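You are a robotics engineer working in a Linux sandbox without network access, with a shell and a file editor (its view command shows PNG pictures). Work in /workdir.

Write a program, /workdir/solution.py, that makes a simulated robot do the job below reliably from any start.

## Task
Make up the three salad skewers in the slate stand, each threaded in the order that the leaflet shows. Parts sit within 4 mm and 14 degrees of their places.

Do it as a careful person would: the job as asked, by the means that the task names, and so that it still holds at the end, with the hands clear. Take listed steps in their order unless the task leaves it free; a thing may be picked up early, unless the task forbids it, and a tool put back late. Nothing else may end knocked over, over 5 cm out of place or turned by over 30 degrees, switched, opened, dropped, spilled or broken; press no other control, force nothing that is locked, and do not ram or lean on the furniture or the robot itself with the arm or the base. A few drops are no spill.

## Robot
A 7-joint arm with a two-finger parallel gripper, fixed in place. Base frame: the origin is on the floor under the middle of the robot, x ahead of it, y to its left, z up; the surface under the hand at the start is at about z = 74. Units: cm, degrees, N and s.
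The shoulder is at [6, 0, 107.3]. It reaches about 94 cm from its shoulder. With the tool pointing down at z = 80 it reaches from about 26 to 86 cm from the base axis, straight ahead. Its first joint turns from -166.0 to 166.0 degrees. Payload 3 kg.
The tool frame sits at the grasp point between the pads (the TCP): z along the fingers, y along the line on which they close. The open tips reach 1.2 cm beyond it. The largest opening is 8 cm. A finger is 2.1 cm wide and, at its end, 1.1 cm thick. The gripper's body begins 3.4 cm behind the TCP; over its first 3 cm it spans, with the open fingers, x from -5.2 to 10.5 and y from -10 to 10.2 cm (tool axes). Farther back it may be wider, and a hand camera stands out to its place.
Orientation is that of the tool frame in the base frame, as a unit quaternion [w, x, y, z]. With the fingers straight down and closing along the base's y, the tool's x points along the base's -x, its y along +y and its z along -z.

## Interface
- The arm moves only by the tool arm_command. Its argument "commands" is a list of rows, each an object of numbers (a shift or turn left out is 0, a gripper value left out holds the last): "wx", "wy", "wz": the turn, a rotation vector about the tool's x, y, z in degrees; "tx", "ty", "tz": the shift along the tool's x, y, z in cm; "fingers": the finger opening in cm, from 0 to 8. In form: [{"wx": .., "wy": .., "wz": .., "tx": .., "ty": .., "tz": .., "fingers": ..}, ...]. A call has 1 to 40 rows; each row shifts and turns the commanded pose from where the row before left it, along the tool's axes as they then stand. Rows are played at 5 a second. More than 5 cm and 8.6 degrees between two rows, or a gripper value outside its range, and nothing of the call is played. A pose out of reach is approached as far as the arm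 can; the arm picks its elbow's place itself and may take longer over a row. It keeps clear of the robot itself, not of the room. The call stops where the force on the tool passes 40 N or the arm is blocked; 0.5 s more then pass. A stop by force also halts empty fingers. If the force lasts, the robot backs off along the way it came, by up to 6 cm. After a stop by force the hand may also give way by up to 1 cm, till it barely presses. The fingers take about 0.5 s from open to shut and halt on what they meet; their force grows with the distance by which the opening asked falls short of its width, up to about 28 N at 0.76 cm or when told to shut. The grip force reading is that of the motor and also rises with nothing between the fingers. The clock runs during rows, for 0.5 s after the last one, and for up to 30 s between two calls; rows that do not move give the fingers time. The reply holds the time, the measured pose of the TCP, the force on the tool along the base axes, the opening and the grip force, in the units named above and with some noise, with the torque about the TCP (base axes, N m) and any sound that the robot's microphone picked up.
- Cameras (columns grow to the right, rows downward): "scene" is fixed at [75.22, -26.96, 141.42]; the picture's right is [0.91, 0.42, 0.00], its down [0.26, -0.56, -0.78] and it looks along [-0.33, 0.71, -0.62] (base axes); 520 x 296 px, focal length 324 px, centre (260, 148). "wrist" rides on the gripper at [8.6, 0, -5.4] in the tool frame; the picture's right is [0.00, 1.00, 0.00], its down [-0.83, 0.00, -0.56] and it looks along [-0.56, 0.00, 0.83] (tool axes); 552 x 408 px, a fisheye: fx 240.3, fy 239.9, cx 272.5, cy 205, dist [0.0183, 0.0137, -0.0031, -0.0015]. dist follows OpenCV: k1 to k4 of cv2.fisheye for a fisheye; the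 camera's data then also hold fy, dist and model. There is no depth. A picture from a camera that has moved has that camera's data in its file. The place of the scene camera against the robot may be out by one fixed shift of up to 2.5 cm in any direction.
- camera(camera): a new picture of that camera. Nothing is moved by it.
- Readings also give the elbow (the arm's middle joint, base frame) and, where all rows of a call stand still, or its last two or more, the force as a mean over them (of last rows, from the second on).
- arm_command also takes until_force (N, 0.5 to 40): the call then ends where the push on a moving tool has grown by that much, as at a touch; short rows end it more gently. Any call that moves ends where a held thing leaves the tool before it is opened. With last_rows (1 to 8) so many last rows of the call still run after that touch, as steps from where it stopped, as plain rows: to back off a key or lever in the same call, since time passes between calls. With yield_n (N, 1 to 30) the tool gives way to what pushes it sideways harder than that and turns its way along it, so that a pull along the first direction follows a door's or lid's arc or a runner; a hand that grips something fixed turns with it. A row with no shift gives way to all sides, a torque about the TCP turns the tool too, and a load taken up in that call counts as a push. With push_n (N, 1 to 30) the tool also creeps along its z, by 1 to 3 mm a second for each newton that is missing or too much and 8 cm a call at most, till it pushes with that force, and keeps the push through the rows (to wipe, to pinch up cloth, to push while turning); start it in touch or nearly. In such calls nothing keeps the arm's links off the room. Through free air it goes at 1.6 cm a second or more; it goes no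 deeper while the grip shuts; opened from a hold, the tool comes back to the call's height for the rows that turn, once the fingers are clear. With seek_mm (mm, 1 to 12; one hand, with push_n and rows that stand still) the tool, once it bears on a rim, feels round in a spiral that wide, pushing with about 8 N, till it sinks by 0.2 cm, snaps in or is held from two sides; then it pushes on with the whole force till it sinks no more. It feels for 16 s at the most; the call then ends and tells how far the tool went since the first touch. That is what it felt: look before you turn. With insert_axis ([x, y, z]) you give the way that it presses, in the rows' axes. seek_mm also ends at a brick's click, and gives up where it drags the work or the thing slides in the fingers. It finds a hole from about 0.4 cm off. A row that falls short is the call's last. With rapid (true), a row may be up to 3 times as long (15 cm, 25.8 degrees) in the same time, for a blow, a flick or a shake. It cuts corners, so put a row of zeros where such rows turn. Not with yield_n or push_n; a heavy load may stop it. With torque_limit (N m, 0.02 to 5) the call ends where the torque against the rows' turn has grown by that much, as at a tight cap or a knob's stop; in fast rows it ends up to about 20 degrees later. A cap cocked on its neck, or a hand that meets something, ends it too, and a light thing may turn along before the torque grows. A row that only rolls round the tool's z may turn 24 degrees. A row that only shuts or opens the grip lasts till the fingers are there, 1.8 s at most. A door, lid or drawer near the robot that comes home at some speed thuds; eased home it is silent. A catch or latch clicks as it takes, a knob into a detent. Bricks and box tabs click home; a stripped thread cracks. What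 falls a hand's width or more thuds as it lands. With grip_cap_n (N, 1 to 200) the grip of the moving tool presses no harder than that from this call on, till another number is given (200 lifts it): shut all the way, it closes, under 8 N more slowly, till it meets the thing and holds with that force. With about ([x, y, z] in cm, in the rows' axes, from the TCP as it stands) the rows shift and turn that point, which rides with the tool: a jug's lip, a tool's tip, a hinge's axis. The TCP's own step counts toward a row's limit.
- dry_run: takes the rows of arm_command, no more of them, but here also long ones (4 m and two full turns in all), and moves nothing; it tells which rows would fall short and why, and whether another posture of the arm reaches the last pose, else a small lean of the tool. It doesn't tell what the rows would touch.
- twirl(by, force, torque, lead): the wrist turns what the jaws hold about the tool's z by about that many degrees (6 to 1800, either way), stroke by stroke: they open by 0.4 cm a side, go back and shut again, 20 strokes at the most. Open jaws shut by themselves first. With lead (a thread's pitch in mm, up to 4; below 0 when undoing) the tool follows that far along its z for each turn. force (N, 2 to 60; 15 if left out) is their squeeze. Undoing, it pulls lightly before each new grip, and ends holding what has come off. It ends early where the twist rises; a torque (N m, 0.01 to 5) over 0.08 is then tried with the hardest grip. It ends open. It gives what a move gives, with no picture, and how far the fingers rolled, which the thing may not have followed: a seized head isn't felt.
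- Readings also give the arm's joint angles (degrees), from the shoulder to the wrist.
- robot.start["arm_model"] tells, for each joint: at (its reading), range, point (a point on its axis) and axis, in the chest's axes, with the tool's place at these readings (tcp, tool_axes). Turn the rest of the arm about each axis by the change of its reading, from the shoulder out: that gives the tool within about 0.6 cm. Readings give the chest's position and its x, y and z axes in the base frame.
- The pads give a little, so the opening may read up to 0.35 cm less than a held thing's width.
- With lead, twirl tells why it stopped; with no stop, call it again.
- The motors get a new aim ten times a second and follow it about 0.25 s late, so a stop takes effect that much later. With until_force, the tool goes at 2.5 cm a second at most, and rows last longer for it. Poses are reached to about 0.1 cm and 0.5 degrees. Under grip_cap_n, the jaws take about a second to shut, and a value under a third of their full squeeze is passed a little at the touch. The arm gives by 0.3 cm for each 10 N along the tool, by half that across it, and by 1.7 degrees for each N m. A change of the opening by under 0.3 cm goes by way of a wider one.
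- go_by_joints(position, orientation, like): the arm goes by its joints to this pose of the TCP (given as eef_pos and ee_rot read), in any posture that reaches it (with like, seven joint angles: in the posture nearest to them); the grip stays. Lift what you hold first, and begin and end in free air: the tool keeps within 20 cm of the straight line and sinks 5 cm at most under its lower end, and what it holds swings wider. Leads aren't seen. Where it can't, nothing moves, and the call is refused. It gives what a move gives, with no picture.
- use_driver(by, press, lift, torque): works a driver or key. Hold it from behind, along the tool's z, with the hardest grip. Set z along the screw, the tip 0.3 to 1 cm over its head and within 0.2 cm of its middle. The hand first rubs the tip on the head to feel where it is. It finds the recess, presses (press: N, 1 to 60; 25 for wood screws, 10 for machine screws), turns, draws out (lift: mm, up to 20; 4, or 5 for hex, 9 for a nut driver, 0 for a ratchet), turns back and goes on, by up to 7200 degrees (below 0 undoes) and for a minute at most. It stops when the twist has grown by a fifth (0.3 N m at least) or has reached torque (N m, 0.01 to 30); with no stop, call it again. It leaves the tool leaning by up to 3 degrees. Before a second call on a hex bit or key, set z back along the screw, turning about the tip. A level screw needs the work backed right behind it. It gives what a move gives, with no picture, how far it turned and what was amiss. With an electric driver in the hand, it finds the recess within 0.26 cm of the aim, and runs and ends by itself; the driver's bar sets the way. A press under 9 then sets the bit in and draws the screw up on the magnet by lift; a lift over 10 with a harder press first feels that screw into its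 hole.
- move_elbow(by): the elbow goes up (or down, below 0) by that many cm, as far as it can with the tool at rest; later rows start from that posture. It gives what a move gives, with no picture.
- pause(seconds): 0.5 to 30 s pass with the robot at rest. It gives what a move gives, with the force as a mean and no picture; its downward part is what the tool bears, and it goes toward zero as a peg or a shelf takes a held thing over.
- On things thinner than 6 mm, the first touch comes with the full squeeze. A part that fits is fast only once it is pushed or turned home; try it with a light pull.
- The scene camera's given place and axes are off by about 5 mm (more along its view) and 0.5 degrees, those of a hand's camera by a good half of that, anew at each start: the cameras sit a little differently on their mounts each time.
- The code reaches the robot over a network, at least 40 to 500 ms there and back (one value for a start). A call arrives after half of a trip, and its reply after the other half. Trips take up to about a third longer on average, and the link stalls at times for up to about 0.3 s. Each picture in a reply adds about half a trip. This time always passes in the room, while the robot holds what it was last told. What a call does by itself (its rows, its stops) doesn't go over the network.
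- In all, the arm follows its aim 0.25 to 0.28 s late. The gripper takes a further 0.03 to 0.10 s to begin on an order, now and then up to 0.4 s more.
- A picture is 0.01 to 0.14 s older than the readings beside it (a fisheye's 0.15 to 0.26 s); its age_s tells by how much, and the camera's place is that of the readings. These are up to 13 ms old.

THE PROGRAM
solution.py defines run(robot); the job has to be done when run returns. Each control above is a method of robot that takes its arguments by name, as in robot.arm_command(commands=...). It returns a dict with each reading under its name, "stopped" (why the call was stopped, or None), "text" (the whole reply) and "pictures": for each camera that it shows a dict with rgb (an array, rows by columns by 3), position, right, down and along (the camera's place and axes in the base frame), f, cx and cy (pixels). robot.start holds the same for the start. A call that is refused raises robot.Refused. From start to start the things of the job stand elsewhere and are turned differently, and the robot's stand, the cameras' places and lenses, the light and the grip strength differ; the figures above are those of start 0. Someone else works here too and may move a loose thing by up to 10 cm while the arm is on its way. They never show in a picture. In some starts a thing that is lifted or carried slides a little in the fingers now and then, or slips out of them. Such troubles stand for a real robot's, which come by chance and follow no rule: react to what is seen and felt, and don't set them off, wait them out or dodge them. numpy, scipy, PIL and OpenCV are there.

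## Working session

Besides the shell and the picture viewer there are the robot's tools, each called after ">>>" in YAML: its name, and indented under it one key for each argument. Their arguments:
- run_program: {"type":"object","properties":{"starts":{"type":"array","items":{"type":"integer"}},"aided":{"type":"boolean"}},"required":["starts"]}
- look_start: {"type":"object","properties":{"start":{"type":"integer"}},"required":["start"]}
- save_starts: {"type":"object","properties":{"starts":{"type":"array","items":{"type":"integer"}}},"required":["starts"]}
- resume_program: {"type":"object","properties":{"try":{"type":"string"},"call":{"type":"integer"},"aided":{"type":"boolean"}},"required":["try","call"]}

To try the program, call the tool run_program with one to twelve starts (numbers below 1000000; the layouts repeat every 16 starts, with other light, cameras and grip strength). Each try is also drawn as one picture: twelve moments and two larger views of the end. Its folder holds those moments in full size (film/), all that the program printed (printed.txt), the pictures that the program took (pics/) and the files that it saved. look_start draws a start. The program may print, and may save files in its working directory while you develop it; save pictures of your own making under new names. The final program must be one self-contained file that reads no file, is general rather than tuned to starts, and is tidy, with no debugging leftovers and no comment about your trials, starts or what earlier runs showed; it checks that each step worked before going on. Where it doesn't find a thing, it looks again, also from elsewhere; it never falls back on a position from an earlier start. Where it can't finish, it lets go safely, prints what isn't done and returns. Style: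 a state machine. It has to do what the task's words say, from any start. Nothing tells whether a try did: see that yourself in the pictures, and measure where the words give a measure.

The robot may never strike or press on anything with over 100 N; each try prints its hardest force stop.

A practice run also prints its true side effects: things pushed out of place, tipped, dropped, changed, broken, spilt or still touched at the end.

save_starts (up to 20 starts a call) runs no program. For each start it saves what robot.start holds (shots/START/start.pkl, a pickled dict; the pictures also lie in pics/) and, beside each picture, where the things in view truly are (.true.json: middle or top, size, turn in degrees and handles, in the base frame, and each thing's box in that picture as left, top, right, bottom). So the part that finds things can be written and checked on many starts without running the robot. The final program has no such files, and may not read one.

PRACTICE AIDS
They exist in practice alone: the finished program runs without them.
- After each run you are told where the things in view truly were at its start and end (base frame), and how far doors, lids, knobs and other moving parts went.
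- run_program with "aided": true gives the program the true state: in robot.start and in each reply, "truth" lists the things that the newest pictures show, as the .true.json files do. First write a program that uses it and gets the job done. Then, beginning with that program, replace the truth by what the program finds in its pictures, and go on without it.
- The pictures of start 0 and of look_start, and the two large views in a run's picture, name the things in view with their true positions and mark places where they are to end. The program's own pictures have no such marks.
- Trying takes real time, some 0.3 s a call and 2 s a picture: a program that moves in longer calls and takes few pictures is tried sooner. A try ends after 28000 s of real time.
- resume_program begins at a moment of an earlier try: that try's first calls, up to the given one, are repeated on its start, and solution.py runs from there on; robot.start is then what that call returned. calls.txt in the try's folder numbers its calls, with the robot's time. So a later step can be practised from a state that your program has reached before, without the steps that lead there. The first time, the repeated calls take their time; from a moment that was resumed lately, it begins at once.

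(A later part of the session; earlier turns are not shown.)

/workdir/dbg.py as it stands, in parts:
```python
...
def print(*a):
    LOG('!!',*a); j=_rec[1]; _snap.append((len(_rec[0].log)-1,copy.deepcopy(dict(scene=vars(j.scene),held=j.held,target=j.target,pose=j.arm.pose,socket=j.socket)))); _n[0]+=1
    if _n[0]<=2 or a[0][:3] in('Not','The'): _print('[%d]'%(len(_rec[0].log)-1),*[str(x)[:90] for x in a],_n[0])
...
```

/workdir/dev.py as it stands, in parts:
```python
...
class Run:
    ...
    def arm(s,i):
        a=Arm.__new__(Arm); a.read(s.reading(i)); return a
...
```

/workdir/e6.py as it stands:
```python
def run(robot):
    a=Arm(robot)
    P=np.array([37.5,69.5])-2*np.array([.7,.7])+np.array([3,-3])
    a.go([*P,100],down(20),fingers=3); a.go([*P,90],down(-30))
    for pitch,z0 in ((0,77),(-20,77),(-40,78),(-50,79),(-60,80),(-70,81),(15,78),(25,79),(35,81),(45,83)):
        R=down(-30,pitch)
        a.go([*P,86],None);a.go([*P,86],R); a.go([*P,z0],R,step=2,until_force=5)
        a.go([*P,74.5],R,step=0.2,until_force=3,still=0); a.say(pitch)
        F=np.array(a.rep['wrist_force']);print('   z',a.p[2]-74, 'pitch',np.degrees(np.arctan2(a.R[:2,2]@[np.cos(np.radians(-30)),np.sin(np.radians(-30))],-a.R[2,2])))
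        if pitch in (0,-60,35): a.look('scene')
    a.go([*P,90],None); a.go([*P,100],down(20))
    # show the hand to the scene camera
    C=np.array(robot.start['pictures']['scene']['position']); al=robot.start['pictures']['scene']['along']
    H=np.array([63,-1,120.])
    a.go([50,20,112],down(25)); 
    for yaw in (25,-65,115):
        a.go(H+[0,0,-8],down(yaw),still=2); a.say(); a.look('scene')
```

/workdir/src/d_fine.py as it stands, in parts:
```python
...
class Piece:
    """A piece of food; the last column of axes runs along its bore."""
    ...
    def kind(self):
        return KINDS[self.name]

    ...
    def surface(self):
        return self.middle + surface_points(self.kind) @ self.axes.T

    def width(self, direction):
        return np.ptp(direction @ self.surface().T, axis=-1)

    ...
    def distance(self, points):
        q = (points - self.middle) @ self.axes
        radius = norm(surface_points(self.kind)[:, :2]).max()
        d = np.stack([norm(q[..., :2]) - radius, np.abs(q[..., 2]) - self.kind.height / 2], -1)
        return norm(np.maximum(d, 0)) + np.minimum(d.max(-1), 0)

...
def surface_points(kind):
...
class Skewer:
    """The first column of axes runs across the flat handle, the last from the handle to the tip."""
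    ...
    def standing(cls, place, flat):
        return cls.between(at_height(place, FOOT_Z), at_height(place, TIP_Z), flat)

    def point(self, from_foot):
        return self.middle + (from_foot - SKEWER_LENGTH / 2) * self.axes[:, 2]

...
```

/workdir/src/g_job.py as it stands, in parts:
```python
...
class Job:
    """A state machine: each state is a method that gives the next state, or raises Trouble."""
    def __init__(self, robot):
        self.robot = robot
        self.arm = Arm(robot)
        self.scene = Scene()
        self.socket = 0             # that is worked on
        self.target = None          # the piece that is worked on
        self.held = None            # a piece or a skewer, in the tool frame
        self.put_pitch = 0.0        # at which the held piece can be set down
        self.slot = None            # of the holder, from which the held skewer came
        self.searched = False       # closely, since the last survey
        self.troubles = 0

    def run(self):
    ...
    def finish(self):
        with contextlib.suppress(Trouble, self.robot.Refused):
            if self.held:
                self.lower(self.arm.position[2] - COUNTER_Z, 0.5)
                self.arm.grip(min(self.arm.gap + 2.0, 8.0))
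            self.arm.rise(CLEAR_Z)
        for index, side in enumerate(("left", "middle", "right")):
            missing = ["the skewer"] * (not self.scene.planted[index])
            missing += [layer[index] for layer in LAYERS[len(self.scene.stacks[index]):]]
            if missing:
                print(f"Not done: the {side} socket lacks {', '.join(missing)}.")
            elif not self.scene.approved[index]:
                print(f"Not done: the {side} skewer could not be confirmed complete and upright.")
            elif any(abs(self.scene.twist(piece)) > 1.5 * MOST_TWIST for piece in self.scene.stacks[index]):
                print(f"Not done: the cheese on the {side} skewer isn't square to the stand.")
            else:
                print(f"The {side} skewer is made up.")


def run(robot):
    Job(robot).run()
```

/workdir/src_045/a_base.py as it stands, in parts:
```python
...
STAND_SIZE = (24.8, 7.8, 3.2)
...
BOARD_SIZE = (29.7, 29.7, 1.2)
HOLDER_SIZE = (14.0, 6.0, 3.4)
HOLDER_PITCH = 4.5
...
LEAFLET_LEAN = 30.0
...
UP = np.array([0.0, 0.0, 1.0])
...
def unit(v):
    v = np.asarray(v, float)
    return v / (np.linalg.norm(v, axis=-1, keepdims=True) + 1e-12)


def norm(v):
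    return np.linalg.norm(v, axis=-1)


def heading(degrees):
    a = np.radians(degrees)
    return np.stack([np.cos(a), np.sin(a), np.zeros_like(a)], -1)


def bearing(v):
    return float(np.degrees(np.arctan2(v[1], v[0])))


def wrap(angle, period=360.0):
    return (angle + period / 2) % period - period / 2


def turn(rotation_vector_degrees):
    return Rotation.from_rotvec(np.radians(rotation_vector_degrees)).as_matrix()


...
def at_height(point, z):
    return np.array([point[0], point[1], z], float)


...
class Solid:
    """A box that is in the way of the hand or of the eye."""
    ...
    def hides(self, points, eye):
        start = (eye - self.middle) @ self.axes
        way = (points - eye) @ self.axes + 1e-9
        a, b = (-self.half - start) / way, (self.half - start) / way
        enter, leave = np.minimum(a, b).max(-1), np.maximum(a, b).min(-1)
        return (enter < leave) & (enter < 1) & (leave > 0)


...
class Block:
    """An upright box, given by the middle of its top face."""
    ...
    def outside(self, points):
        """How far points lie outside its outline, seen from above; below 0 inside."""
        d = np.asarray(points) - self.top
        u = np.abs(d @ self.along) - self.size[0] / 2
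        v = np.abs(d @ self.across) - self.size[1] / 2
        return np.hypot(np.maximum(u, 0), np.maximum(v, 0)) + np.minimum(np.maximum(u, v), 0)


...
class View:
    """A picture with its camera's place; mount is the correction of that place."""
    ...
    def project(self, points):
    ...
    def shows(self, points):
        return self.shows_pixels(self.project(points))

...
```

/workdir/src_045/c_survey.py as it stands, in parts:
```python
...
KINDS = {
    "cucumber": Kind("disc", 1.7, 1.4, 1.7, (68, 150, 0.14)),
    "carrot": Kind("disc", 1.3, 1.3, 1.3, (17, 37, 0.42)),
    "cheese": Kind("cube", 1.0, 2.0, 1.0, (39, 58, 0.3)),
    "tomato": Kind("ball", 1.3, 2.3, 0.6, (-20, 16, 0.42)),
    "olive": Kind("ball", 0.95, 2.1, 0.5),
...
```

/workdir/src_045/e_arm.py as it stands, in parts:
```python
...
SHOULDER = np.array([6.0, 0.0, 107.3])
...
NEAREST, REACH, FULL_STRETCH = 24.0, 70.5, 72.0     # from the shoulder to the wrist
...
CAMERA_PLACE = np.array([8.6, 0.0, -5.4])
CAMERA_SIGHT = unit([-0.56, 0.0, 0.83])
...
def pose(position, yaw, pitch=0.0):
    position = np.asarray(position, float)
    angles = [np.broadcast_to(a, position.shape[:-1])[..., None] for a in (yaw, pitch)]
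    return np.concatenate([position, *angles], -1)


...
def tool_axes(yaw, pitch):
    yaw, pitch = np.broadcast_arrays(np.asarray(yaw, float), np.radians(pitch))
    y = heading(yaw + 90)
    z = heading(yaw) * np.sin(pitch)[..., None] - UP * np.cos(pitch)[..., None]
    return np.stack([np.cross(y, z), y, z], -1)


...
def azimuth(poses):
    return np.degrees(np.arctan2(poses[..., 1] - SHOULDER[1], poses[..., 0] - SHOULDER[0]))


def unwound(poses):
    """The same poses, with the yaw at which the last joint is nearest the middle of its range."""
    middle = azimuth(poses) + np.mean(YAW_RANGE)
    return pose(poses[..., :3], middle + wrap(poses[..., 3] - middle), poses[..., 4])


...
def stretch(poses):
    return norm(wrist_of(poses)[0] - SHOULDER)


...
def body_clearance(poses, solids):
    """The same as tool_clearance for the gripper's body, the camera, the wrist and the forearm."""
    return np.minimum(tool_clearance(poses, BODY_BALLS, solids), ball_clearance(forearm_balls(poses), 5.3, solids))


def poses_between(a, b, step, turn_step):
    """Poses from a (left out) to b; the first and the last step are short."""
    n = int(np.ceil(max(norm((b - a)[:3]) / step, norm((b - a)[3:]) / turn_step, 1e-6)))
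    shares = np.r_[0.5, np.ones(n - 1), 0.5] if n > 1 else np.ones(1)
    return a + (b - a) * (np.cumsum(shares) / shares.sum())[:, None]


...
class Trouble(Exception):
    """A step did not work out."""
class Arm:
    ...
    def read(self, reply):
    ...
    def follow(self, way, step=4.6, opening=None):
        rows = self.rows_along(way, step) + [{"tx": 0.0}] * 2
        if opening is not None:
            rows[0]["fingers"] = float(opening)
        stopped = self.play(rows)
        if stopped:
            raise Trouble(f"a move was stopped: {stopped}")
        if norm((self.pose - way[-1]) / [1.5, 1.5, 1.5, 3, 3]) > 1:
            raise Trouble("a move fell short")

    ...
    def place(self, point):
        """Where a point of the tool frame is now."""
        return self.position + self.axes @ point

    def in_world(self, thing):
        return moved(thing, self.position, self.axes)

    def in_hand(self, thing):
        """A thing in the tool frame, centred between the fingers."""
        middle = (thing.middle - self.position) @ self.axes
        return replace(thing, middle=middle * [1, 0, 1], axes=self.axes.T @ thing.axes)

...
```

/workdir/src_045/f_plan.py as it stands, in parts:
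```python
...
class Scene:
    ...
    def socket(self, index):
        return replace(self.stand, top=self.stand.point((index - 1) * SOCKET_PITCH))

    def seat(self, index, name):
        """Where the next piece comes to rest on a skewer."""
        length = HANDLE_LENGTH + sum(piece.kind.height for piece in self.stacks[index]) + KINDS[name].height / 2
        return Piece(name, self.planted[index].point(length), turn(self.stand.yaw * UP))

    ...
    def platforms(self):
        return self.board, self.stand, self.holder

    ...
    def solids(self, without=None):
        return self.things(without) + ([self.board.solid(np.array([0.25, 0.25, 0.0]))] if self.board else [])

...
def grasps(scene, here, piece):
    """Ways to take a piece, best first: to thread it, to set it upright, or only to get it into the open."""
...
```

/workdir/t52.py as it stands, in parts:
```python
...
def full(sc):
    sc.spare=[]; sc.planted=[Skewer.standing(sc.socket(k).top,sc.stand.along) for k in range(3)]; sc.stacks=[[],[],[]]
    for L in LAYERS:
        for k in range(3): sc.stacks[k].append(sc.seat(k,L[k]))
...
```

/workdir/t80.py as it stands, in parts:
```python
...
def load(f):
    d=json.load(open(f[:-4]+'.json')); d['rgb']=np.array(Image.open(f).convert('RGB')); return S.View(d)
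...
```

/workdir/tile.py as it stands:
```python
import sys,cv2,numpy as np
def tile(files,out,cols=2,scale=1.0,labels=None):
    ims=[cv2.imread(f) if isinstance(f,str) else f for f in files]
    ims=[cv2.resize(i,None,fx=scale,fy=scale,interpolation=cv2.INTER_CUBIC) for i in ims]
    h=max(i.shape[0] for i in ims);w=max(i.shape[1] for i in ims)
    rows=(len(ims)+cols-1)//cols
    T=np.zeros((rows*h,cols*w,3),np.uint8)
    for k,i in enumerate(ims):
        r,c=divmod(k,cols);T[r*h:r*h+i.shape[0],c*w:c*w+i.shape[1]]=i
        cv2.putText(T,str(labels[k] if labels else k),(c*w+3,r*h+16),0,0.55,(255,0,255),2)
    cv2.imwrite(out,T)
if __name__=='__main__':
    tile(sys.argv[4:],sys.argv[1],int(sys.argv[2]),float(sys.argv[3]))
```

```bash
cd /workdir; cat t37.py; echo ------; cat t61.py; echo -----; cat dev.py | head -70; ls lay
```

```text
# synthetic layouts: every real place in every real scene
from dev import *
import collections,time
rng=np.random.default_rng(int(sys.argv[1])); SC=[pickle.load(open(f'/tmp/scene{s}.pkl','rb')) for s in range(16)]
UV=[((p.middle-sc.stand.top)@sc.stand.along,(p.middle-sc.stand.top)@sc.stand.across) for sc in SC for p in sc.loose if p.doubt<.4]
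here=pose([40,40,95],45,0); C=collections.Counter(); bad=[]; t0=time.time()
while sum(C.values())<int(sys.argv[2]):
    s=rng.integers(16); sc=copy.deepcopy(SC[s]); sc.planted=[Skewer.standing(sc.socket(k).top,sc.stand.along) for k in range(3)]; sc.spare=[]; sc.loose=[]
    u,v=UV[rng.integers(len(UV))]+rng.normal(0,1.5,2); name=rng.choice(list(KINDS)); k=KINDS[name]; tilt=90*(rng.random()<float(sys.argv[3]))
    p=Piece(name,at_height(sc.stand.point(u,v),0),turn(rng.uniform(0,360)*UP)@turn([tilt,0,0])); o=sc.board.outside(p.surface())
    if o.min()<0.1 and sc.board.outside(p.middle)>-0.3: continue
    p.middle[2]=(sc.board.top[2] if sc.board.outside(p.middle)<0 else 74)-p.surface()[:,2].min()
    r=norm((p.middle-SHOULDER)[:2])
    if not 26<r<87 or sc.leaflet.distance(p.surface()).min()<1 or sc.stand.outside(p.surface()).min()<1 or sc.holder.outside(p.surface()).min()<1: continue
    sc.loose=[p]; G=grasps(sc,here,p); V=[]
    for n in range(4 if tilt else 2):
        L=lookouts(sc,here,p.middle,V)
        if len(L): V.append(type('V',(),dict(origin=L[0][:3]+tool_axes(*L[0][3:])@CAMERA_PLACE)))
    kind='none' if not G else 'direct' if np.isnan(G[0].put_pitch) else 'put'
    if len(V)<2: kind='nolook'
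    elif G and not route(L[0] if len(L) else here,raised(G[0].pose,4),sc.solids(),finger_points(8,G[0].opening)): kind='noroute'
    C[kind]+=1
    if kind not in('direct','put'): print(kind,s,name,tilt,'uv %.1f %.1f r %.1f leaf %.1f board %.1f stand %.1f'%(u,v,r,sc.leaflet.distance(p.middle),sc.board.outside(p.middle),sc.stand.outside(p.middle))); bad.append(sc)
print(C,time.time()-t0); pickle.dump(bad,open(f'/tmp/bad{sys.argv[1]}.pkl','wb'))
------
# all real piece places (from logs) x random kind / yaw / pose noise
from dev import *
from t52 import full
import multiprocessing as mp,time
def places(s):
    sc=pickle.load(open(f'lay/true{s}.pkl','rb'))
    for d in sorted(glob.glob('runs/019_*')+glob.glob('runs/025_*')):
        if int(d.split('start')[1])%16!=s: continue
        puts=[]
        for l in open(d+'/dbg.txt'):
            w=l.split('] ',1)[1] if l.startswith('[') else ''
            if w.startswith('put'): puts.append(nums(w)[:3])
            if w.startswith('piece'):
                x=nums(w); c=x[:3]
                if len(sc.loose)<15 and not any(norm(p.middle-c)<1.5 for p in sc.loose) and not any(norm((q-c)[:2])<3 for q in puts):
                    sc.loose.append(Piece(w.split()[1],c,turn([x[3],0,0])))
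    return sc
def one(s):
    sc=places(s); pickle.dump(sc,open(f'lay/all{s}.pkl','wb')); rng=np.random.default_rng(s); out=[]; T=0
    L0=sc.leaflet
    for p in list(sc.loose):
        r=norm(p.middle[:2]-[6,0])
        if not(r>76 or L0.distance(p.middle)<9 or sc.stand.outside(p.middle)<7 or sc.holder.outside(p.middle)<8 or p.tilt>8): continue
        f=copy.copy(sc); f.planted=[None]*3; f.stacks=[[],[],[]]; f.spare=[Skewer.standing(sc.holder.point(k*HOLDER_PITCH),sc.holder.along) for k in(-1,0,1)]
        if not sc.is_cramped(p): full(f)
        f.leaflet=replace(L0,middle=L0.middle-0.3*L0.axes[:,1]); res=''
        floor=p.surface()[:,2].min()
        for q in [p]+[Piece(n,at_height(p.middle,floor+KINDS[n].height/2),turn(rng.uniform(0,90)*UP)) for n in('cheese','cheese','olive','cucumber') if r>80 or L0.distance(p.middle)<7]:
            f.loose=[x for x in sc.loose if x is not p]+[q]; t=time.time(); G=grasps(f,pose([40,40,95],45,0),q); T=max(T,time.time()-t)
            room=G and body_clearance(G[0].pose[None],f.solids(q))[0]
            res+=' NONE' if not G else ' ok' if room>.3 and G[0].square and np.isnan(G[0].put_pitch) else ' [p%.0f put%.0f %.2f%s]'%(G[0].pose[4],G[0].put_pitch,room,'' if G[0].square else ' askew')
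        if res.replace(' ok','') and (p.tilt<8 or 'NONE' in res or 'askew' in res): out.append('%s r%.0f leaf %.1f t%d:%s'%(p.name[:3],r,L0.distance(p.middle),p.tilt,res))
    return '%d n=%d %.1fs '%(s,len(sc.loose),T)+'\n      '.join(out)
if __name__=='__main__':
    with mp.Pool(2) as P:
        for r in P.imap(one,range(16)): print(r,flush=True)
-----
import sys,glob,json,pickle,os
_src=''.join(open(f).read() for f in sorted(glob.glob('/workdir/src/*.py')))
open('/tmp/sol_mod.py','w').write(_src); sys.path.insert(0,'/tmp')
import sol_mod as S
from sol_mod import *
from tile import tile
np.set_printoptions(precision=2,suppress=True,linewidth=170)
def loadview(path,mount=None):
    p=json.load(open(path.replace('.png','.json')));p['rgb']=cv2.imread(path)[...,::-1].copy();return View(p,mount)
def bgr(I): return np.clip(I[...,::-1],0,255).astype(np.uint8).copy()
def dataset(s):
    d=pickle.load(open('/workdir/cache.pkl','rb'))[s]
    return [loadview(f,d['mount']) for f in d['files'][1:]],Block(d['top'],d['yaw'],STAND_SIZE),d['truth']
def closeups():
    out=[]
    for d in sorted(glob.glob('/workdir/runs/011_*')+glob.glob('/workdir/runs/012_*')):
        m=pickle.load(open(d+'/meta.pkl','rb')); L=pickle.load(open(d+'/log.pkl','rb'))
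        T=[t for n,k,rep in L for t in rep.get('truth') or []]
        names=dict(zip([i for i,l in enumerate(L) if l[0] in('start','camera')],sorted(glob.glob(d+'/pi[cx]*/*_wrist.png'),key=lambda f:int(os.path.basename(f).split('_')[0]))))
        blocks=[Block(t,y,s) for (t,y),s in zip(m['blocks'],(STAND_SIZE,BOARD_SIZE,HOLDER_SIZE))]
        if d.endswith('start5'): blocks[1].top=blocks[1].top+4.2*blocks[1].across
        for name,c,files in m['meta']:
            t=min((t for t in T if name in t['name']),key=lambda t:norm(np.array(t['centre'])-c))
            if norm(np.array(t['centre'])-c)>2: t=None
            out.append(dict(dir=d,name=name,c=c,files=[names[f] for f in files],truth=t,mount=m['mount'],blocks=blocks))
    return out
def draw_piece(w,p,edge=None,half=45,size=210):
    u,v=w.project(p.middle).astype(int); I=np.pad(w.rgb,((60,60),(60,60),(0,0)))[v-half+60:v+half+60,u-half+60:u+half+60]
    if p.name=='olive': I=255*(I/255)**.6
    k=size/(2*half); I=cv2.resize(bgr(I),(size,size),interpolation=cv2.INTER_CUBIC); f=lambda q:((q-[u-half,v-half]+.5)*k-.5)
    cv2.polylines(I,[(cv2.convexHull(f(w.project(p.surface())).astype(np.float32))*16).astype(np.int32)],True,(255,255,0),1,cv2.LINE_AA,4)
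    m,n,fc=facing_end(w,p); cv2.circle(I,tuple((f(w.project(m))*16).astype(int)),30,(255,0,255),-1,cv2.LINE_AA,4)
    if edge is not None:
        for e in edge: cv2.circle(I,tuple(f(e).round().astype(int)),1,(0,0,0),-1)
    return I
def sheet(ims,cols,path='/workdir/v/o.png'):
    ims=list(ims)
    while len(ims)%cols: ims.append(ims[0]*0)
    cv2.imwrite(path,np.vstack([np.hstack(ims[i:i+cols]) for i in range(0,len(ims),cols)]))
import re
class Run:
    def __init__(s,d):
        if not os.path.isdir(d): d=sorted(glob.glob(f'/workdir/runs/{d}'))[-1]
        s.d=d; s.L=pickle.load(open(d+'/log.pkl','rb')); m=pickle.load(open(d+'/meta.pkl','rb')); s.mount=m['mount']
        s.stand,s.board,s.holder=[b and Block(*b,z) for b,z in zip(m['blocks'],(STAND_SIZE,BOARD_SIZE,HOLDER_SIZE))]
        idx=[i for i,l in enumerate(s.L) if l[0]=='start' or l[0]=='camera' and l[1]['camera']=='wrist']
        s.files=dict(zip(idx,sorted(glob.glob(d+'/pi[cx]*/*_wrist.png'),key=lambda f:int(os.path.basename(f).split('_')[0]))))
        s.lines=[(int(re.match(r'\[(\d+)',l).group(1)),l.split('] ',1)[1].strip()) for l in open(d+'/dbg.txt') if l.startswith('[')]
    def reading(s,i):
        while 'eef_pos' not in s.L[i][2]: i-=1
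        return s.L[i][2]
    def arm(s,i):
        a=Arm.__new__(Arm); a.read(s.reading(i)); return a
    def pic(s,i,back=0):
        return [k for k in s.files if k<=i][-1-back]
    def view(s,i,back=0):
        k=s.pic(i,back); v=loadview(s.files[k],s.mount); v.gap=s.reading(k)['finger_gap']; return v
    def truth(s,i):
        while not s.L[i][2].get('truth'): i-=1
        return s.L[i][2]['truth']
    def near(s,i,name,p):
        T=[t for t in s.truth(i) if name in t['name']]
        return min(T,key=lambda t:norm(np.array(t['centre'])-p)) if T else None
def nums(t): return np.array([float(x) for x in re.findall(r'-?\d+\.\d*|nan',t)])

def snap(R,i):
    def back(x):
        if isinstance(x,tuple) and len(x)==3 and isinstance(x[0],str) and x[0]=='@': return getattr(S,x[1])(**{k:back(v) for k,v in x[2].items()})
        if isinstance(x,dict): return {k:back(v) for k,v in x.items()}
        if isinstance(x,list): return [back(v) for v in x]
all0.pkl
all1.pkl
all10.pkl
all11.pkl
all12.pkl
all13.pkl
all14.pkl
all15.pkl
all2.pkl
all3.pkl
all4.pkl
all5.pkl
all6.pkl
all7.pkl
all8.pkl
all9.pkl
arm.pkl
scene0.pkl
scene1.pkl
scene10.pkl
scene11.pkl
scene12.pkl
scene13.pkl
scene14.pkl
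scene15.pkl
scene2.pkl
scene3.pkl
scene4.pkl
scene5.pkl
scene6.pkl
scene7.pkl
scene8.pkl
scene9.pkl
true0.pkl
true1.pkl
true10.pkl
true11.pkl
true12.pkl
true13.pkl
true14.pkl
true15.pkl
true2.pkl
true3.pkl
true4.pkl
true5.pkl
true6.pkl
true7.pkl
true8.pkl
true9.pkl
```

```bash
cd /workdir && cat t52.py | head -20; python3 - <<'E'
from dev import *
for s in range(16):
    sc=pickle.load(open(f'lay/all{s}.pkl','rb')); st=sc.stand
    f=lambda p:'%5.1f %5.1f'%((p-st.top)@st.along,(p-st.top)@st.across)
    L=sc.leaflet; lm=L.middle-12*L.axes[:,1]
    UV=np.array([[(p.middle-st.top)@st.along,(p.middle-st.top)@st.across] for p in sc.loose])
    r=[norm(p.middle[:2]-[6,0]) for p in sc.loose]
    print(s,'sh',f(SHOULDER),'| hold',f(sc.holder.top),'%4.0f'%wrap(sc.holder.yaw-st.yaw,180)+' r%.0f'%norm(sc.holder.top[:2]-[6,0]),'| board',f(sc.board.top),'| leaf',f(lm),'%4.0f'%wrap(bearing(L.axes[:,0])-st.yaw),'| n',len(UV),'u %.0f..%.0f v %.0f..%.0f r %.0f..%.0f'%(UV[:,0].min(),UV[:,0].max(),UV[:,1].min(),UV[:,1].max(),min(r),max(r)),'tilted',sum(p.tilt>8 for p in sc.loose))
E
```

```text
# true layouts -> /tmp/true{s}.pkl ; grasps with a full stand
from dev import *
S.LOG=lambda *a:None
NAMES={'cucumber':'cucumber','carrot':'carrot','cheese':'cheese','tomato':'tomato','olive':'olive'}
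def full(sc):
    sc.spare=[]; sc.planted=[Skewer.standing(sc.socket(k).top,sc.stand.along) for k in range(3)]; sc.stacks=[[],[],[]]
    for L in LAYERS:
        for k in range(3): sc.stacks[k].append(sc.seat(k,L[k]))
def layout(s):
    sc=pickle.load(open(f'/tmp/scene{s}.pkl','rb')); out=[]
    ds=[d for d in sorted(glob.glob('runs/0*_start*')) if int(d.split('start')[1])%16==s and os.path.exists(d+'/log.pkl') and int(d[5:8])>=9]
    for d in ds:
        for n,k,rep in pickle.load(open(d+'/log.pkl','rb'))[:170]:
            for t in rep.get('truth') or []:
                nm=[x for x in NAMES if x in t['name']]; c=np.array(t['centre'])
                if nm and c[2]<76.8 and 'chunk' in t['name']+'chunk'*any(w in t['name'] for w in('cube','cherry','black olive')) and not any(norm(p.middle-c)<1.5 for p in out) and any(norm((q.middle-c)[:2])<1.5 for q in sc.loose):
                    out.append(Piece(nm[0],c,turn(t['yaw']*UP)@turn([t['tilt'],0,0])))
    sc.loose=out; return sc
if __name__=='__main__':
  for s in range(16):
0 sh  19.0 -55.8 | hold -21.2  -3.9  -65 r66 | board  32.8   4.5 | leaf   2.3  34.2    6 | n 15 u 6..51 v -14..25 r 44..82 tilted 2
1 sh  34.0 -55.9 | hold -24.0  -1.7  -72 r79 | board  32.9   4.6 | leaf   1.7  33.9  -12 | n 15 u 0..47 v -12..21 r 45..80 tilted 0
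2 sh  24.4 -50.8 | hold -21.5   6.2   55 r73 | board  32.9   4.5 | leaf   0.0  34.3  -11 | n 15 u -11..48 v -14..25 r 38..78 tilted 1
3 sh  29.1 -55.6 | hold -25.4   2.3   87 r80 | board  32.9   4.6 | leaf   1.3  33.2   -1 | n 15 u 3..50 v -13..31 r 43..87 tilted 1
4 sh  34.0 -46.0 | hold -24.1   2.8  -59 r76 | board  33.0   4.5 | leaf   0.7  33.1    3 | n 15 u 4..56 v -13..30 r 34..77 tilted 1
5 sh  29.3 -50.6 | hold -23.4   0.8   76 r74 | board  32.8   4.6 | leaf  -2.4  34.3  -14 | n 15 u 9..51 v -13..30 r 39..81 tilted 1
6 sh  34.4 -45.7 | hold -20.7   6.7  -62 r76 | board  31.7   3.9 | leaf   6.7  30.6    3 | n 15 u 1..51 v -13..21 r 33..72 tilted 0
7 sh  34.9 -39.1 | hold -25.4   4.2  -73 r74 | board  37.9   2.9 | leaf -11.4  30.9  -18 | n 15 u 3..52 v -14..24 r 26..64 tilted 0
8 sh  19.2 -50.8 | hold -18.9  -1.6   84 r62 | board  32.1   4.8 | leaf   4.3  32.9    2 | n 15 u 5..53 v -12..24 r 38..80 tilted 3
9 sh  19.2 -55.6 | hold -21.3   9.6   85 r77 | board  33.0   4.6 | leaf   0.6  34.2    6 | n 15 u 2..51 v -12..26 r 45..82 tilted 1
10 sh  24.2 -55.7 | hold -21.9   1.7  -63 r74 | board  34.5   3.3 | leaf   1.7  32.5  -10 | n 15 u -4..49 v -8..17 r 48..76 tilted 1
11 sh  24.2 -60.7 | hold -23.1  -3.9  -55 r74 | board  32.8   4.6 | leaf  -8.3  27.7  -10 | n 15 u 10..54 v -12..22 r 52..85 tilted 1
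12 sh  19.0 -50.9 | hold -21.8  12.0  -82 r75 | board  32.8   4.4 | leaf   2.4  32.8    6 | n 15 u 4..51 v -13..22 r 38..75 tilted 0
13 sh  24.4 -50.8 | hold -18.7  10.6  -78 r75 | board  32.8   4.6 | leaf   2.7  32.1    8 | n 15 u -8..50 v -12..27 r 44..78 tilted 1
14 sh  35.0 -48.9 | hold -22.7  -2.3  -77 r74 | board  32.9   4.6 | leaf  -6.8  32.1    8 | n 15 u 9..53 v -13..24 r 36..73 tilted 2
15 sh  29.2 -40.9 | hold -22.1   8.2   60 r71 | board  32.8   4.5 | leaf  -6.3  34.1   -8 | n 15 u -11..54 v -14..25 r 29..72 tilted 2
```

```bash
cd /workdir && python3 - <<'E'
from dev import *
D=collections.defaultdict(list)
for s in range(16):
    sc=pickle.load(open(f'lay/all{s}.pkl','rb'))
    for p in sc.loose:
        r=p.kind.radius
        D['leaf'].append(sc.leaflet.distance(p.middle)-r); D['stand'].append(sc.stand.outside(p.middle)-r); D['holder'].append(sc.holder.outside(p.middle)-r)
        o=sc.board.outside(p.middle); D['off board' if o>0 else 'on board'].append(abs(o)-r)
        D['nn'].append(min(norm((q.middle-p.middle)[:2])-r-q.kind.radius for q in sc.loose if q is not p))
        D['-r'].append(-norm(p.middle[:2]-[6,0]))
        if p.tilt>8: print(s,p.name,round(p.tilt),'r%.0f'%norm(p.middle[:2]-[6,0]),'board %.1f leaf %.0f stand %.0f'%(o,sc.leaflet.distance(p.middle),sc.stand.outside(p.middle)),end=' | ')
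print()
for k,v in D.items(): print(k,len(v),np.sort(v)[:14].round(1))
E
cat rec.py | head -40
```

```text
0 cheese 90 r82 board 2.5 leaf 22 stand 37 | 0 carrot 90 r44 board 1.8 leaf 41 stand 13 | 2 carrot 38 r40 board 1.1 leaf 36 stand 20 | 3 cheese 90 r73 board 2.3 leaf 30 stand 39 | 4 tomato 90 r34 board 2.8 leaf 40 stand 17 | 5 olive 90 r40 board 2.5 leaf 44 stand 32 | 8 tomato 42 r50 board 2.9 leaf 27 stand 2 | 8 olive 90 r61 board 5.6 leaf 38 stand 40 | 8 cucumber 38 r74 board 1.0 leaf 24 stand 38 | 9 cheese 90 r81 board 3.1 leaf 30 stand 41 | 10 olive 90 r71 board 1.5 leaf 7 stand 13 | 11 tomato 67 r65 board 6.0 leaf 47 stand 41 | 13 cucumber 24 r67 board 2.0 leaf 30 stand 38 | 14 tomato 42 r65 board 5.3 leaf 40 stand 42 | 14 carrot 90 r47 board 1.7 leaf 33 stand 4 | 15 tomato 67 r51 board 6.8 leaf 46 stand 42 | 15 cheese 90 r29 board 2.7 leaf 38 stand 12 | 
leaf 240 [3.1 3.3 3.6 4.  5.  5.1 5.2 5.6 5.6 5.6 5.7 5.7 6.1 6.4]
stand 240 [0.8 1.7 1.8 1.8 1.8 1.9 2.  2.1 2.4 2.8 2.8 3.  3.  3. ]
holder 240 [ 2.5  6.   7.5 14.4 15.  19.1 19.5 20.  20.3 20.4 20.9 21.9 23.2 23.7]
on board 108 [-1.5 -1.5 -1.3 -1.3 -1.1 -1.  -1.  -0.9 -0.9 -0.8 -0.8 -0.8 -0.8 -0.8]
nn 240 [0.  0.  1.9 1.9 2.1 2.1 2.3 2.3 2.3 2.3 2.5 2.5 2.6 2.6]
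-r 240 [-86.6 -84.6 -81.8 -81.7 -81.7 -81.4 -80.7 -80.6 -80.3 -80.1 -77.9 -77.8 -77.4 -77.3]
off board 132 [-1.5 -0.9 -0.7 -0.2  0.2  0.2  0.3  0.3  0.4  0.4  0.4  0.5  0.5  0.5]


import pickle as _pickle
class Recorder:
    def __init__(s, robot):
        s._r=robot; s.start=robot.start; s.Refused=robot.Refused; s.log=[('start',{},s._strip(robot.start))]; s.truth=robot.start.get('truth'); s.last=robot.start
    def _strip(s,rep):
        return dict(rep)
    def __getattr__(s,name):
        f=getattr(s._r,name)
        def call(**k):
            rep=f(**k); s.log.append((name,k,s._strip(rep))); s.last=rep
            if rep.get('truth') is not None: s.truth=rep['truth']
            return rep
        return call
    def save(s):
        out=[]
        for n,k,rep in s.log:
            rep=dict(rep); rep['pictures']={c:{a:b for a,b in p.items() if a!='rgb'} for c,p in (rep.get('pictures') or {}).items()}
            out.append((n,k,rep))
        _pickle.dump(out,open('log.pkl','wb'))
```

```bash
cd /workdir && cat > mock.py <<'E'
"""kinematic stand-in for the robot: the real Job and planner on random layouts, perception replaced by the truth"""
from dev import *
import io, time, traceback, multiprocessing as mp
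S.LOG=lambda *a:None
SC=[pickle.load(open(f'/workdir/lay/all{s}.pkl','rb')) for s in range(16)]
UV=np.array([((p.middle-sc.stand.top)@sc.stand.along,(p.middle-sc.stand.top)@sc.stand.across) for sc in SC for p in sc.loose if p.tilt<8])
def layout(seed):
    rng=np.random.default_rng(seed); W=Scene()
    while True:
        yaw=-45. if rng.random()<.85 else -90.
        su,sv=rng.choice([19,24,29,34]),rng.choice([-41,-46,-51,-56,-61],p=[.13,.17,.32,.3,.08])
        top=at_height(SHOULDER-su*heading(yaw)-sv*heading(yaw+90),77.3); W.stand=st=Block(top,yaw,STAND_SIZE)
        W.holder=Block(at_height(st.point(rng.uniform(-26,-18),rng.uniform(-5,13)),77.4),yaw+rng.uniform(52,128),HOLDER_SIZE)
        if norm((W.holder.top-SHOULDER)[:2])<81 and min(st.outside(W.holder.point(u,v)) for u in(-7,0,7) for v in(-3,3))>1.5: break
    d=rng.uniform([-1,-2],[5,1])*(rng.random()<.25)
    W.board=Block(at_height(st.point(32.9+d[0],4.5+d[1]),75.2),yaw+rng.uniform(-3,3)*(d[0]!=0),BOARD_SIZE)
    while True:
        right=heading(yaw+rng.uniform(-18,8)); up=turn(-LEAFLET_LEAN*right)@UP; back=np.cross(up,right); ref=SC[0].leaflet
        m=at_height(st.point(rng.uniform(-12,7),34.5-7*rng.random()**2),(ref.middle-12*ref.axes[:,1])[2])
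        W.leaflet=Solid(m+12*back,np.array([right,back,up]).T,ref.half.copy())
        if W.leaflet.distance(np.array([b.point(u*b.size[0]/2,v*b.size[1]/2) for b in W.platforms() for u in(-1,1) for v in(-1,1)])).min()>2.5: break
    W.spare=[Skewer.standing(W.holder.point(k*HOLDER_PITCH),W.holder.along) for k in(-1,0,1)]
    for name in list(KINDS)*3:
        k=KINDS[name]
        while True:
            c=st.point(*(UV[rng.integers(len(UV))]+rng.normal(0,2,2))); o=W.board.outside(c); tilt=0; az=rng.uniform(0,360)
            if -.2<o<.75*k.radius:
                out=unit(np.array([W.board.outside(c+e*.01)-o for e in np.eye(3)])*[1,1,0]); az=bearing(out)+90
                if name in('carrot','cucumber') and (name=='cucumber' or rng.random()<.5): tilt=rng.choice([24,38]) if name=='cucumber' else 38; c=c+out*((2 if tilt==24 else 1.1)-o)
                else: tilt=rng.choice([42,67,90]) if name=='tomato' else 90; c=c+out*(rng.uniform(1.6,6.8 if k.shape=='ball' else 3.1)-o); az+=rng.normal(0,20)
            p=Piece(name,at_height(c,0),turn(az*UP)@turn([tilt,0,0])); o=W.board.outside(c)
            if not tilt and 0<o and W.board.outside(p.surface()).min()<.1: continue
            p.middle[2]=(75.2 if o<0 else 74)-p.surface()[:,2].min()
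            if (26<norm((c-SHOULDER)[:2])<86.7 and (c-st.top)@st.across>-14.5 and W.leaflet.distance(p.middle)-k.radius>2.8 and st.outside(c)-k.radius>(.5 if tilt else 1.5)
                and W.holder.outside(c)-k.radius>2 and all(norm((q.middle-c)[:2])-k.radius-q.kind.radius>(0 if tilt else 1.8) for q in W.loose)): break
        W.loose.append(p)
    return W,rng
class MockArm(Arm):
    def __init__(s,robot):
        s.robot=robot; s.W=robot.W; s.mount=np.zeros(6); s.gap=8.; s.has=None; s.hits=[]; s.joints=np.zeros(7)
        s.put(unwound(pose(at_height(SHOULDER+50*unit(at_height(s.W.stand.point(20)-SHOULDER,0)),108.8),0.,0.)))
    def put(s,p): s.pose=np.array(p,float); s.position=s.pose[:3].copy(); s.axes=tool_axes(p[3],p[4])
    def path(s,way): return np.vstack([poses_between(a,b,1.5,6) for a,b in zip([s.pose,*way],way)])
    def can_follow(s,way): return bool((stretch(s.path(way))<FULL_STRETCH).all())
    def follow(s,way,step=0,opening=None):
        P=s.path(way); s.gap=opening or s.gap
        if stretch(P).max()>FULL_STRETCH+1: raise Trouble('a move fell short')
        r=body_clearance(P,s.W.solids())
        if r.min()<-.2: s.hits.append((s.robot.state(),round(float(r.min()),1)))
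        s.put(way[-1])
    def shift(s,by,step=0,**k):
        try: s.follow([s.pose+np.r_[by,0,0]])
        except Trouble: pass
    def play(s,rows,**k): pass
    def grip(s,opening,force=200):
        W=s.W
        if opening==0:
            sk=[k for k in W.spare if norm((k.tip-s.position)[:2])<1]; ps=[p for p in W.loose if norm(p.middle-s.position)<2.1]
            if sk: W.spare.remove(sk[0]); s.has=s.in_hand(sk[0]); s.gap=.2
            elif ps: p=min(ps,key=lambda p:norm(p.middle-s.position)); W.loose.remove(p); s.has=s.in_hand(p); s.gap=s.has.width(np.eye(3)[1])-.1
            else: s.gap=0
            return
        s.gap=opening
        if s.has is None: return
        t,s.has=s.in_world(s.has),None
        k=int(np.argmin([norm((W.socket(k).top-t.middle)[:2]) for k in range(3)]))
        if isinstance(t,Skewer): W.planted[k]=t
        elif norm((W.socket(k).top-t.middle)[:2])<1: W.stacks[k].append(W.seat(k,t.name))
        else:
            goal=0 if t.tilt<(20 if t.kind.shape=='ball' else 42) else 90 if t.name!='tomato' else t.tilt
            t.axes=turn((t.tilt-goal)*unit(np.cross(t.bore,UP)))@t.axes; t.middle=t.middle+(75.2-t.surface()[:,2].min())*UP; W.loose.append(t)
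    def look(s):
        v=View.__new__(View); v.gap=s.gap; v.raw=RAW; v.focal=np.array([240.3,239.9]); v.centre=np.array([272.5,205.]); v.dist=np.array([.0183,.0137,-.0031,-.0015])
        v.origin=s.place(CAMERA_PLACE); v.axes=s.axes@np.array([[0,1,0],unit([-.83,0,-.56]),CAMERA_SIGHT]).T; return v
RAW=np.zeros((408,552,3),np.uint8)
class Robot:
    class Refused(Exception): pass
    def camera(s,**k): raise Trouble('scene camera')
    def state(s): return '<'.join([f.name for f in traceback.extract_stack() if 'sol_mod' in f.filename][1:3][::-1])
def simulate(seed,keep=False):
    W,rng=layout(seed); R=Robot(); R.W=W; n=lambda s:np.r_[rng.normal(0,s,2),0]; W0=copy.deepcopy(W)
    def spot(views,middle,yaw,half,platforms,screens):
        out=[]
        for p in W.loose:
            d=p.middle-middle; seen=sum(bool(v.shows(p.middle) and v.origin[2]-74>.4*norm(p.middle-v.origin) and not any(x.hides(p.middle,v.origin) for x in screens)) for v in views)
            if abs(d@heading(yaw))<half[0] and abs(d@heading(yaw+90))<half[1] and seen>=min(2,len(views)): out.append((p.name,p.middle+n(.15),.85))
        return out
    def near(name,place,upright):
        p=min([p for p in W.loose+sum(W.stacks,[]) if p.name==name],key=lambda p:norm(p.middle-place))
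        return None if upright and p.tilt>8 else Piece(name,p.middle+n(.03),p.axes.copy())
    S.Arm=MockArm; S.find_stand=lambda v,z:W.stand; S.calibrate=lambda v,s:(np.zeros(6),W.stand); S.spot_pieces=spot
    S.find_block=lambda v,g,y,l,size:(lambda b:replace(b,top=b.top+n(.12)))(W.board if size==BOARD_SIZE else W.holder)
    S.find_leaflet=lambda *a:replace(W.leaflet,middle=W.leaflet.middle+n(.2))
    S.measure_upright=lambda v,name,place,with_bore=True:near(name,place,True); S.measure_tilted=lambda v,name,place:near(name,place,False)
    S.outline_match=lambda *a,**k:1.; S.edge_pixels=lambda *a:None; S.coverage=lambda *a:1.; S.measure_cube=lambda v,s:s; S.bore_evidence=lambda *a:0
    S.measure_skewer=lambda v,sk,*a:min(W.spare+[k for k in W.planted if k],key=lambda k:norm(k.tip-sk.tip))
    S.measure_held_skewer=S.measure_held=lambda v,h:h; S.plate_pixel=lambda v,st,k:v.project(W.socket(k).top)
    J=S.Job(R); buf=io.StringIO(); t=time.time()
    with contextlib.redirect_stdout(buf):
        try: J.run()
        except Exception: traceback.print_exc(file=buf)
    ok=all(J.scene.approved); L=[l for l in buf.getvalue().splitlines() if 'made up' not in l and 'Not done' not in l]
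    left=['%s t%d r%.0f leaf%.1f board%.1f stand%.1f nn%.1f'%(p.name,p.tilt,norm((p.middle-SHOULDER)[:2]),W.leaflet.distance(p.middle),W.board.outside(p.middle),W.stand.outside(p.middle),min([norm(q.middle-p.middle) for q in W.loose if q is not p]+[99])) for p in W.loose if J.target is not None and isinstance(J.target,Piece) and norm(p.middle-J.target.middle)<1]
    res=dict(seed=seed,ok=ok,troubles=collections.Counter(L),hits=J.arm.hits,left=left,t=time.time()-t)
    return (res,J,W,W0) if keep else res
if __name__=='__main__':
    seeds=range(*map(int,sys.argv[1].split(':'))) if ':' in sys.argv[1] else list(map(int,sys.argv[1:])); good=0
    with mp.Pool(2) as P:
        for r in P.imap(simulate,seeds):
            good+=r['ok']
            if not r['ok'] or r['troubles'] or r['hits']: print(r['seed'],'ok' if r['ok'] else 'FAIL',dict(r['troubles']),r['hits'][:3],r['left'] if not r['ok'] else '','%.0fs'%r['t'],flush=True)
    print(good,'of',len(seeds))
E
export OMP_NUM_THREADS=1 OPENBLAS_NUM_THREADS=1; time timeout 550 python3 mock.py 0:24 2>&1 | cut -c1-420
```

```text
real	9m10.057s
user	0m1.257s
sys	0m0.196s
```

```bash
cd /workdir; md5sum solution.py final_045.py; ps aux | grep mock | grep -v grep | head; export OMP_NUM_THREADS=1 OPENBLAS_NUM_THREADS=1; timeout 100 python3 -X faulthandler -c "
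import faulthandler; faulthandler.dump_traceback_later(80,exit=True)
import mock,time
t=time.time(); mock.layout(0); print('layout',time.time()-t,flush=True)
print(mock.simulate(0))
" 2>&1 | tail -20
```

```text
1e47de06cbbb91168527339f23faea97  solution.py
1e47de06cbbb91168527339f23faea97  final_045.py
layout 0.0189211368560791
{'seed': 0, 'ok': True, 'troubles': Counter(), 'hits': [], 'left': [], 't': 47.79229164123535}
```

```bash
cd /workdir && export OMP_NUM_THREADS=1 OPENBLAS_NUM_THREADS=1; timeout 200 python3 -c "
import mock,cProfile,pstats
p=cProfile.Profile(); p.enable(); print(mock.simulate(1)); p.disable()
pstats.Stats(p).sort_stats('cumtime').print_stats(22)
" 2>&1 | cut -c1-140 | grep -v '^$' | head -32
```

```text
{'seed': 1, 'ok': True, 'troubles': Counter(), 'hits': [], 'left': [], 't': 64.25379490852356}
         5919129 function calls (5918662 primitive calls) in 64.280 seconds
   Ordered by: cumulative time
   List reduced from 372 to 22 due to restriction <22>
   ncalls  tottime  percall  cumtime  percall filename:lineno(function)
        1    0.000    0.000   64.307   64.307 /workdir/mock.py:80(simulate)
        1    0.027    0.027   64.254   64.254 /tmp/sol_mod.py:1429(run)
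       17    0.027    0.002   42.261    2.486 /tmp/sol_mod.py:1734(take_piece)
       17    1.455    0.086   40.817    2.401 /tmp/sol_mod.py:1309(grasps)
     1854    1.601    0.001   29.111    0.016 /tmp/sol_mod.py:965(ball_clearance)
     1183    0.728    0.001   24.011    0.020 /tmp/sol_mod.py:974(tool_clearance)
      669    0.031    0.000   19.757    0.030 /tmp/sol_mod.py:996(body_clearance)
   378623   17.658    0.000   17.658    0.000 {method 'reduce' of 'numpy.ufunc' objects}
    34176    5.769    0.000   15.463    0.000 /tmp/sol_mod.py:133(distance)
       17    0.002    0.000   13.148    0.773 /tmp/sol_mod.py:1708(find_piece)
      252    0.022    0.000   13.077    0.052 /tmp/sol_mod.py:1248(strain)
     6141    2.778    0.000   11.533    0.002 /tmp/sol_mod.py:893(tool_axes)
       38    0.073    0.002   10.686    0.281 /tmp/sol_mod.py:1265(lookouts)
   127280    0.495    0.000   10.475    0.000 /tmp/sol_mod.py:57(norm)
      269    0.096    0.000    9.356    0.035 /tmp/sol_mod.py:939(reachable)
   132023    0.232    0.000    8.920    0.000 {method 'max' of 'numpy.ndarray' objects}
     2948    1.752    0.001    8.513    0.003 /tmp/sol_mod.py:916(wrist_of)
    15335    1.765    0.000    7.640    0.000 /tmp/sol_mod.py:554(distance)
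    48273    4.043    0.000    6.577    0.000 /tmp/sol_mod.py:61(heading)
      126    0.009    0.000    6.497    0.052 /tmp/sol_mod.py:1444(go)
```

```bash
cd /workdir && python3 - <<'E'
s=open('mock.py').read()
s=s.replace("S.LOG=lambda *a:None\n","""S.LOG=lambda *a:None
def _norm(v):
    v=np.asarray(v,float); return np.sqrt(np.einsum('...i,...i->...',v,v))
def _box(s,points):
    q=np.abs((np.reshape(points,(-1,3))-s.middle)@s.axes)-s.half; m=np.maximum(np.maximum(q[:,0],q[:,1]),q[:,2])
    return (_norm(np.maximum(q,0))+np.minimum(m,0)).reshape(np.shape(points)[:-1])[()]
def _cyl(s,points):
    q=(np.reshape(points,(-1,3))-s.middle)@s.axes; a=np.sqrt(q[:,0]**2+q[:,1]**2)-_norm(surface_points(s.kind)[:,:2]).max(); b=np.abs(q[:,2])-s.kind.height/2
    return (np.sqrt(np.maximum(a,0)**2+np.maximum(b,0)**2)+np.minimum(np.maximum(a,b),0)).reshape(np.shape(points)[:-1])[()]
S.norm=_norm; S.Solid.distance=_box; S.Piece.distance=_cyl
""",1)
s=s.replace("            if not r['ok'] or r['troubles'] or r['hits']: print(","            print(")
open('mock.py','w').write(s)
E
export OMP_NUM_THREADS=1 OPENBLAS_NUM_THREADS=1; nohup python3 mock.py 0:120 > mock_a.txt 2>&1 &
sleep 560; cat /workdir/mock_a.txt | grep -v "ok {} \[\]" | cut -c1-400; wc -l /workdir/mock_a.txt
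```

```text
34 /workdir/mock_a.txt
```

```bash
cd /workdir && while ! grep -q " of 120" mock_a.txt; do sleep 10; done; grep -v "ok {} \[\]" mock_a.txt | cut -c1-400
```

```text
Still running in the background as job /tmp/bash_jobs.1000/91013864e966 (pid 9875).
```

```bash
cd /workdir; grep -v "ok {} \[\]" mock_a.txt | cut -c1-400; md5sum solution.py final_045.py
```

```text
46 FAIL {'take_piece: no free way for the arm': 13} [] ['carrot t37 r63 leaf33.6 board1.1 stand36.8 nn3.5'] 65s
47 FAIL {'take_piece: no free way for the arm': 12} [] ['cheese t0 r86 leaf7.5 board30.0 stand12.6 nn20.1'] 48s
115 FAIL {'take_piece: no free way for the arm': 11} [] ['olive t0 r69 leaf4.4 board1.0 stand14.3 nn14.2'] 86s
117 of 120
1e47de06cbbb91168527339f23faea97  solution.py
1e47de06cbbb91168527339f23faea97  final_045.py
```

```bash
cd /workdir && cat > t81.py <<'E'
from mock import *
def one(seed):
    res,J,W,W0=simulate(seed,True); sc=J.scene; p=J.target; out=[]
    pickle.dump((sc,p),open(f'/tmp/fail{seed}.pkl','wb'))
    here=pose([40,40,95],45,0); st=sc.stand
    out.append(f'{seed} {p.name} uv {(p.middle-st.top)@st.along:.1f} {(p.middle-st.top)@st.across:.1f} az {azimuth(p.middle):.0f} yaw {bearing(p.axes[:,0]):.0f} bore {bearing(p.bore):.0f} stacks {[len(s) for s in sc.stacks]} grasps {len(grasps(sc,here,p))}')
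    for what in('loose','leaflet','planted','board'):
        f=copy.copy(sc)
        if what=='loose': f.loose=[p]
        if what=='leaflet': f.leaflet=None
        if what=='planted': f.planted=[None]*3; f.stacks=[[],[],[]]
        if what=='board': f.board=None
        G=grasps(f,here,p); out.append(f'   without {what}: {len(G)} {G and (G[0].pose,G[0].put_pitch,G[0].square)}')
    return '\n'.join(out)
if __name__=='__main__':
    with mp.Pool(2) as P:
        for r in P.imap(one,map(int,sys.argv[1:])): print(r)
E
OMP_NUM_THREADS=1 OPENBLAS_NUM_THREADS=1 python3 t81.py 46 47 115
```

```text
46 carrot uv 48.8 9.0 az -28 yaw 0 bore -90 stacks [3, 3, 3] grasps 0
   without loose: 8 (array([ 60.96, -30.14,  76.25,  90.  ,  20.  ]), np.float64(-18.0), np.True_)
   without leaflet: 0 []
   without planted: 0 []
   without board: 7 (array([ 60.96, -29.8 ,  75.41,   0.  ,   0.  ]), np.float64(0.0), np.True_)
47 cheese uv -11.9 16.6 az 77 yaw -97 bore 0 stacks [5, 4, 4] grasps 0
   without loose: 0 []
   without leaflet: 0 []
   without planted: 4 (array([24.74, 83.19, 75.82, 83.18, 25.  ]), np.float64(25.0), np.True_)
   without board: 0 []
115 olive uv 17.2 17.4 az 55 yaw -112 bore 0 stacks [4, 4, 4] grasps 0
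   without loose: 0 []
   without leaflet: 3 (array([ 45.72,  57.04,  75.35, 135.  ,   0.  ]), np.float64(nan), np.True_)
   without planted: 0 []
   without board: 8 (array([46.  , 56.75, 75.35, 45.  ,  0.  ]), np.float64(nan), np.True_)
```

```bash
cd /workdir && cat > t82.py <<'E'
from mock import *
from t52 import full
def one(seed):
    W,rng=layout(1000+seed//4); rng=np.random.default_rng(seed); here=pose([40,40,95],45,0)
    for _ in range(3000):
        name=rng.choice(['cheese','cheese','olive','cucumber']); k=KINDS[name]
        c=at_height(W.stand.point(rng.uniform(-14,25),rng.uniform(5,32)),74+k.height/2); r=norm((c-SHOULDER)[:2])
        d=replace(W.stand,size=(16,0)).outside(c)
        if 74<r<86.7 and d>9 and W.leaflet.distance(c)-k.radius>2.8 and W.holder.outside(c)-k.radius>2 and W.board.outside(c)>k.radius+.6: break
    else: return None
    p=Piece(name,c,turn(rng.uniform(0,90)*UP)); W.loose=[p]; f=copy.copy(W); full(f)
    a=len(grasps(f,here,p))>0
    return r,d,W.leaflet.distance(c),name,a,a or len(grasps(W,here,p))>0
if __name__=='__main__':
    with mp.Pool(2) as P: R=[r for r in P.map(one,range(300),4) if r]
    print(len(R))
    for r in sorted(R):
        if not r[4]: print('r%.1f line%.1f leaf%.1f %s'%r[:4],'before skewers ok' if r[5] else 'NEVER')
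    print('real:',[(s,round(float(norm((p.middle-SHOULDER)[:2])),1),round(float(replace(sc.stand,size=(16,0)).outside(p.middle)),1)) for s,sc in enumerate(SC) for p in sc.loose if norm((p.middle-SHOULDER)[:2])>76 and replace(sc.stand,size=(16,0)).outside(p.middle)<26])
E
OMP_NUM_THREADS=1 OPENBLAS_NUM_THREADS=1 timeout 570 python3 t82.py
```

```text
280
r84.0 line12.7 leaf11.5 cucumber before skewers ok
r85.9 line18.8 leaf6.8 cucumber before skewers ok
r85.9 line19.6 leaf6.9 olive before skewers ok
r86.4 line22.0 leaf4.9 cheese before skewers ok
r86.7 line19.2 leaf7.6 olive before skewers ok
real: [(1, 80.3, 16.9), (11, 76.8, 22.7)]
```

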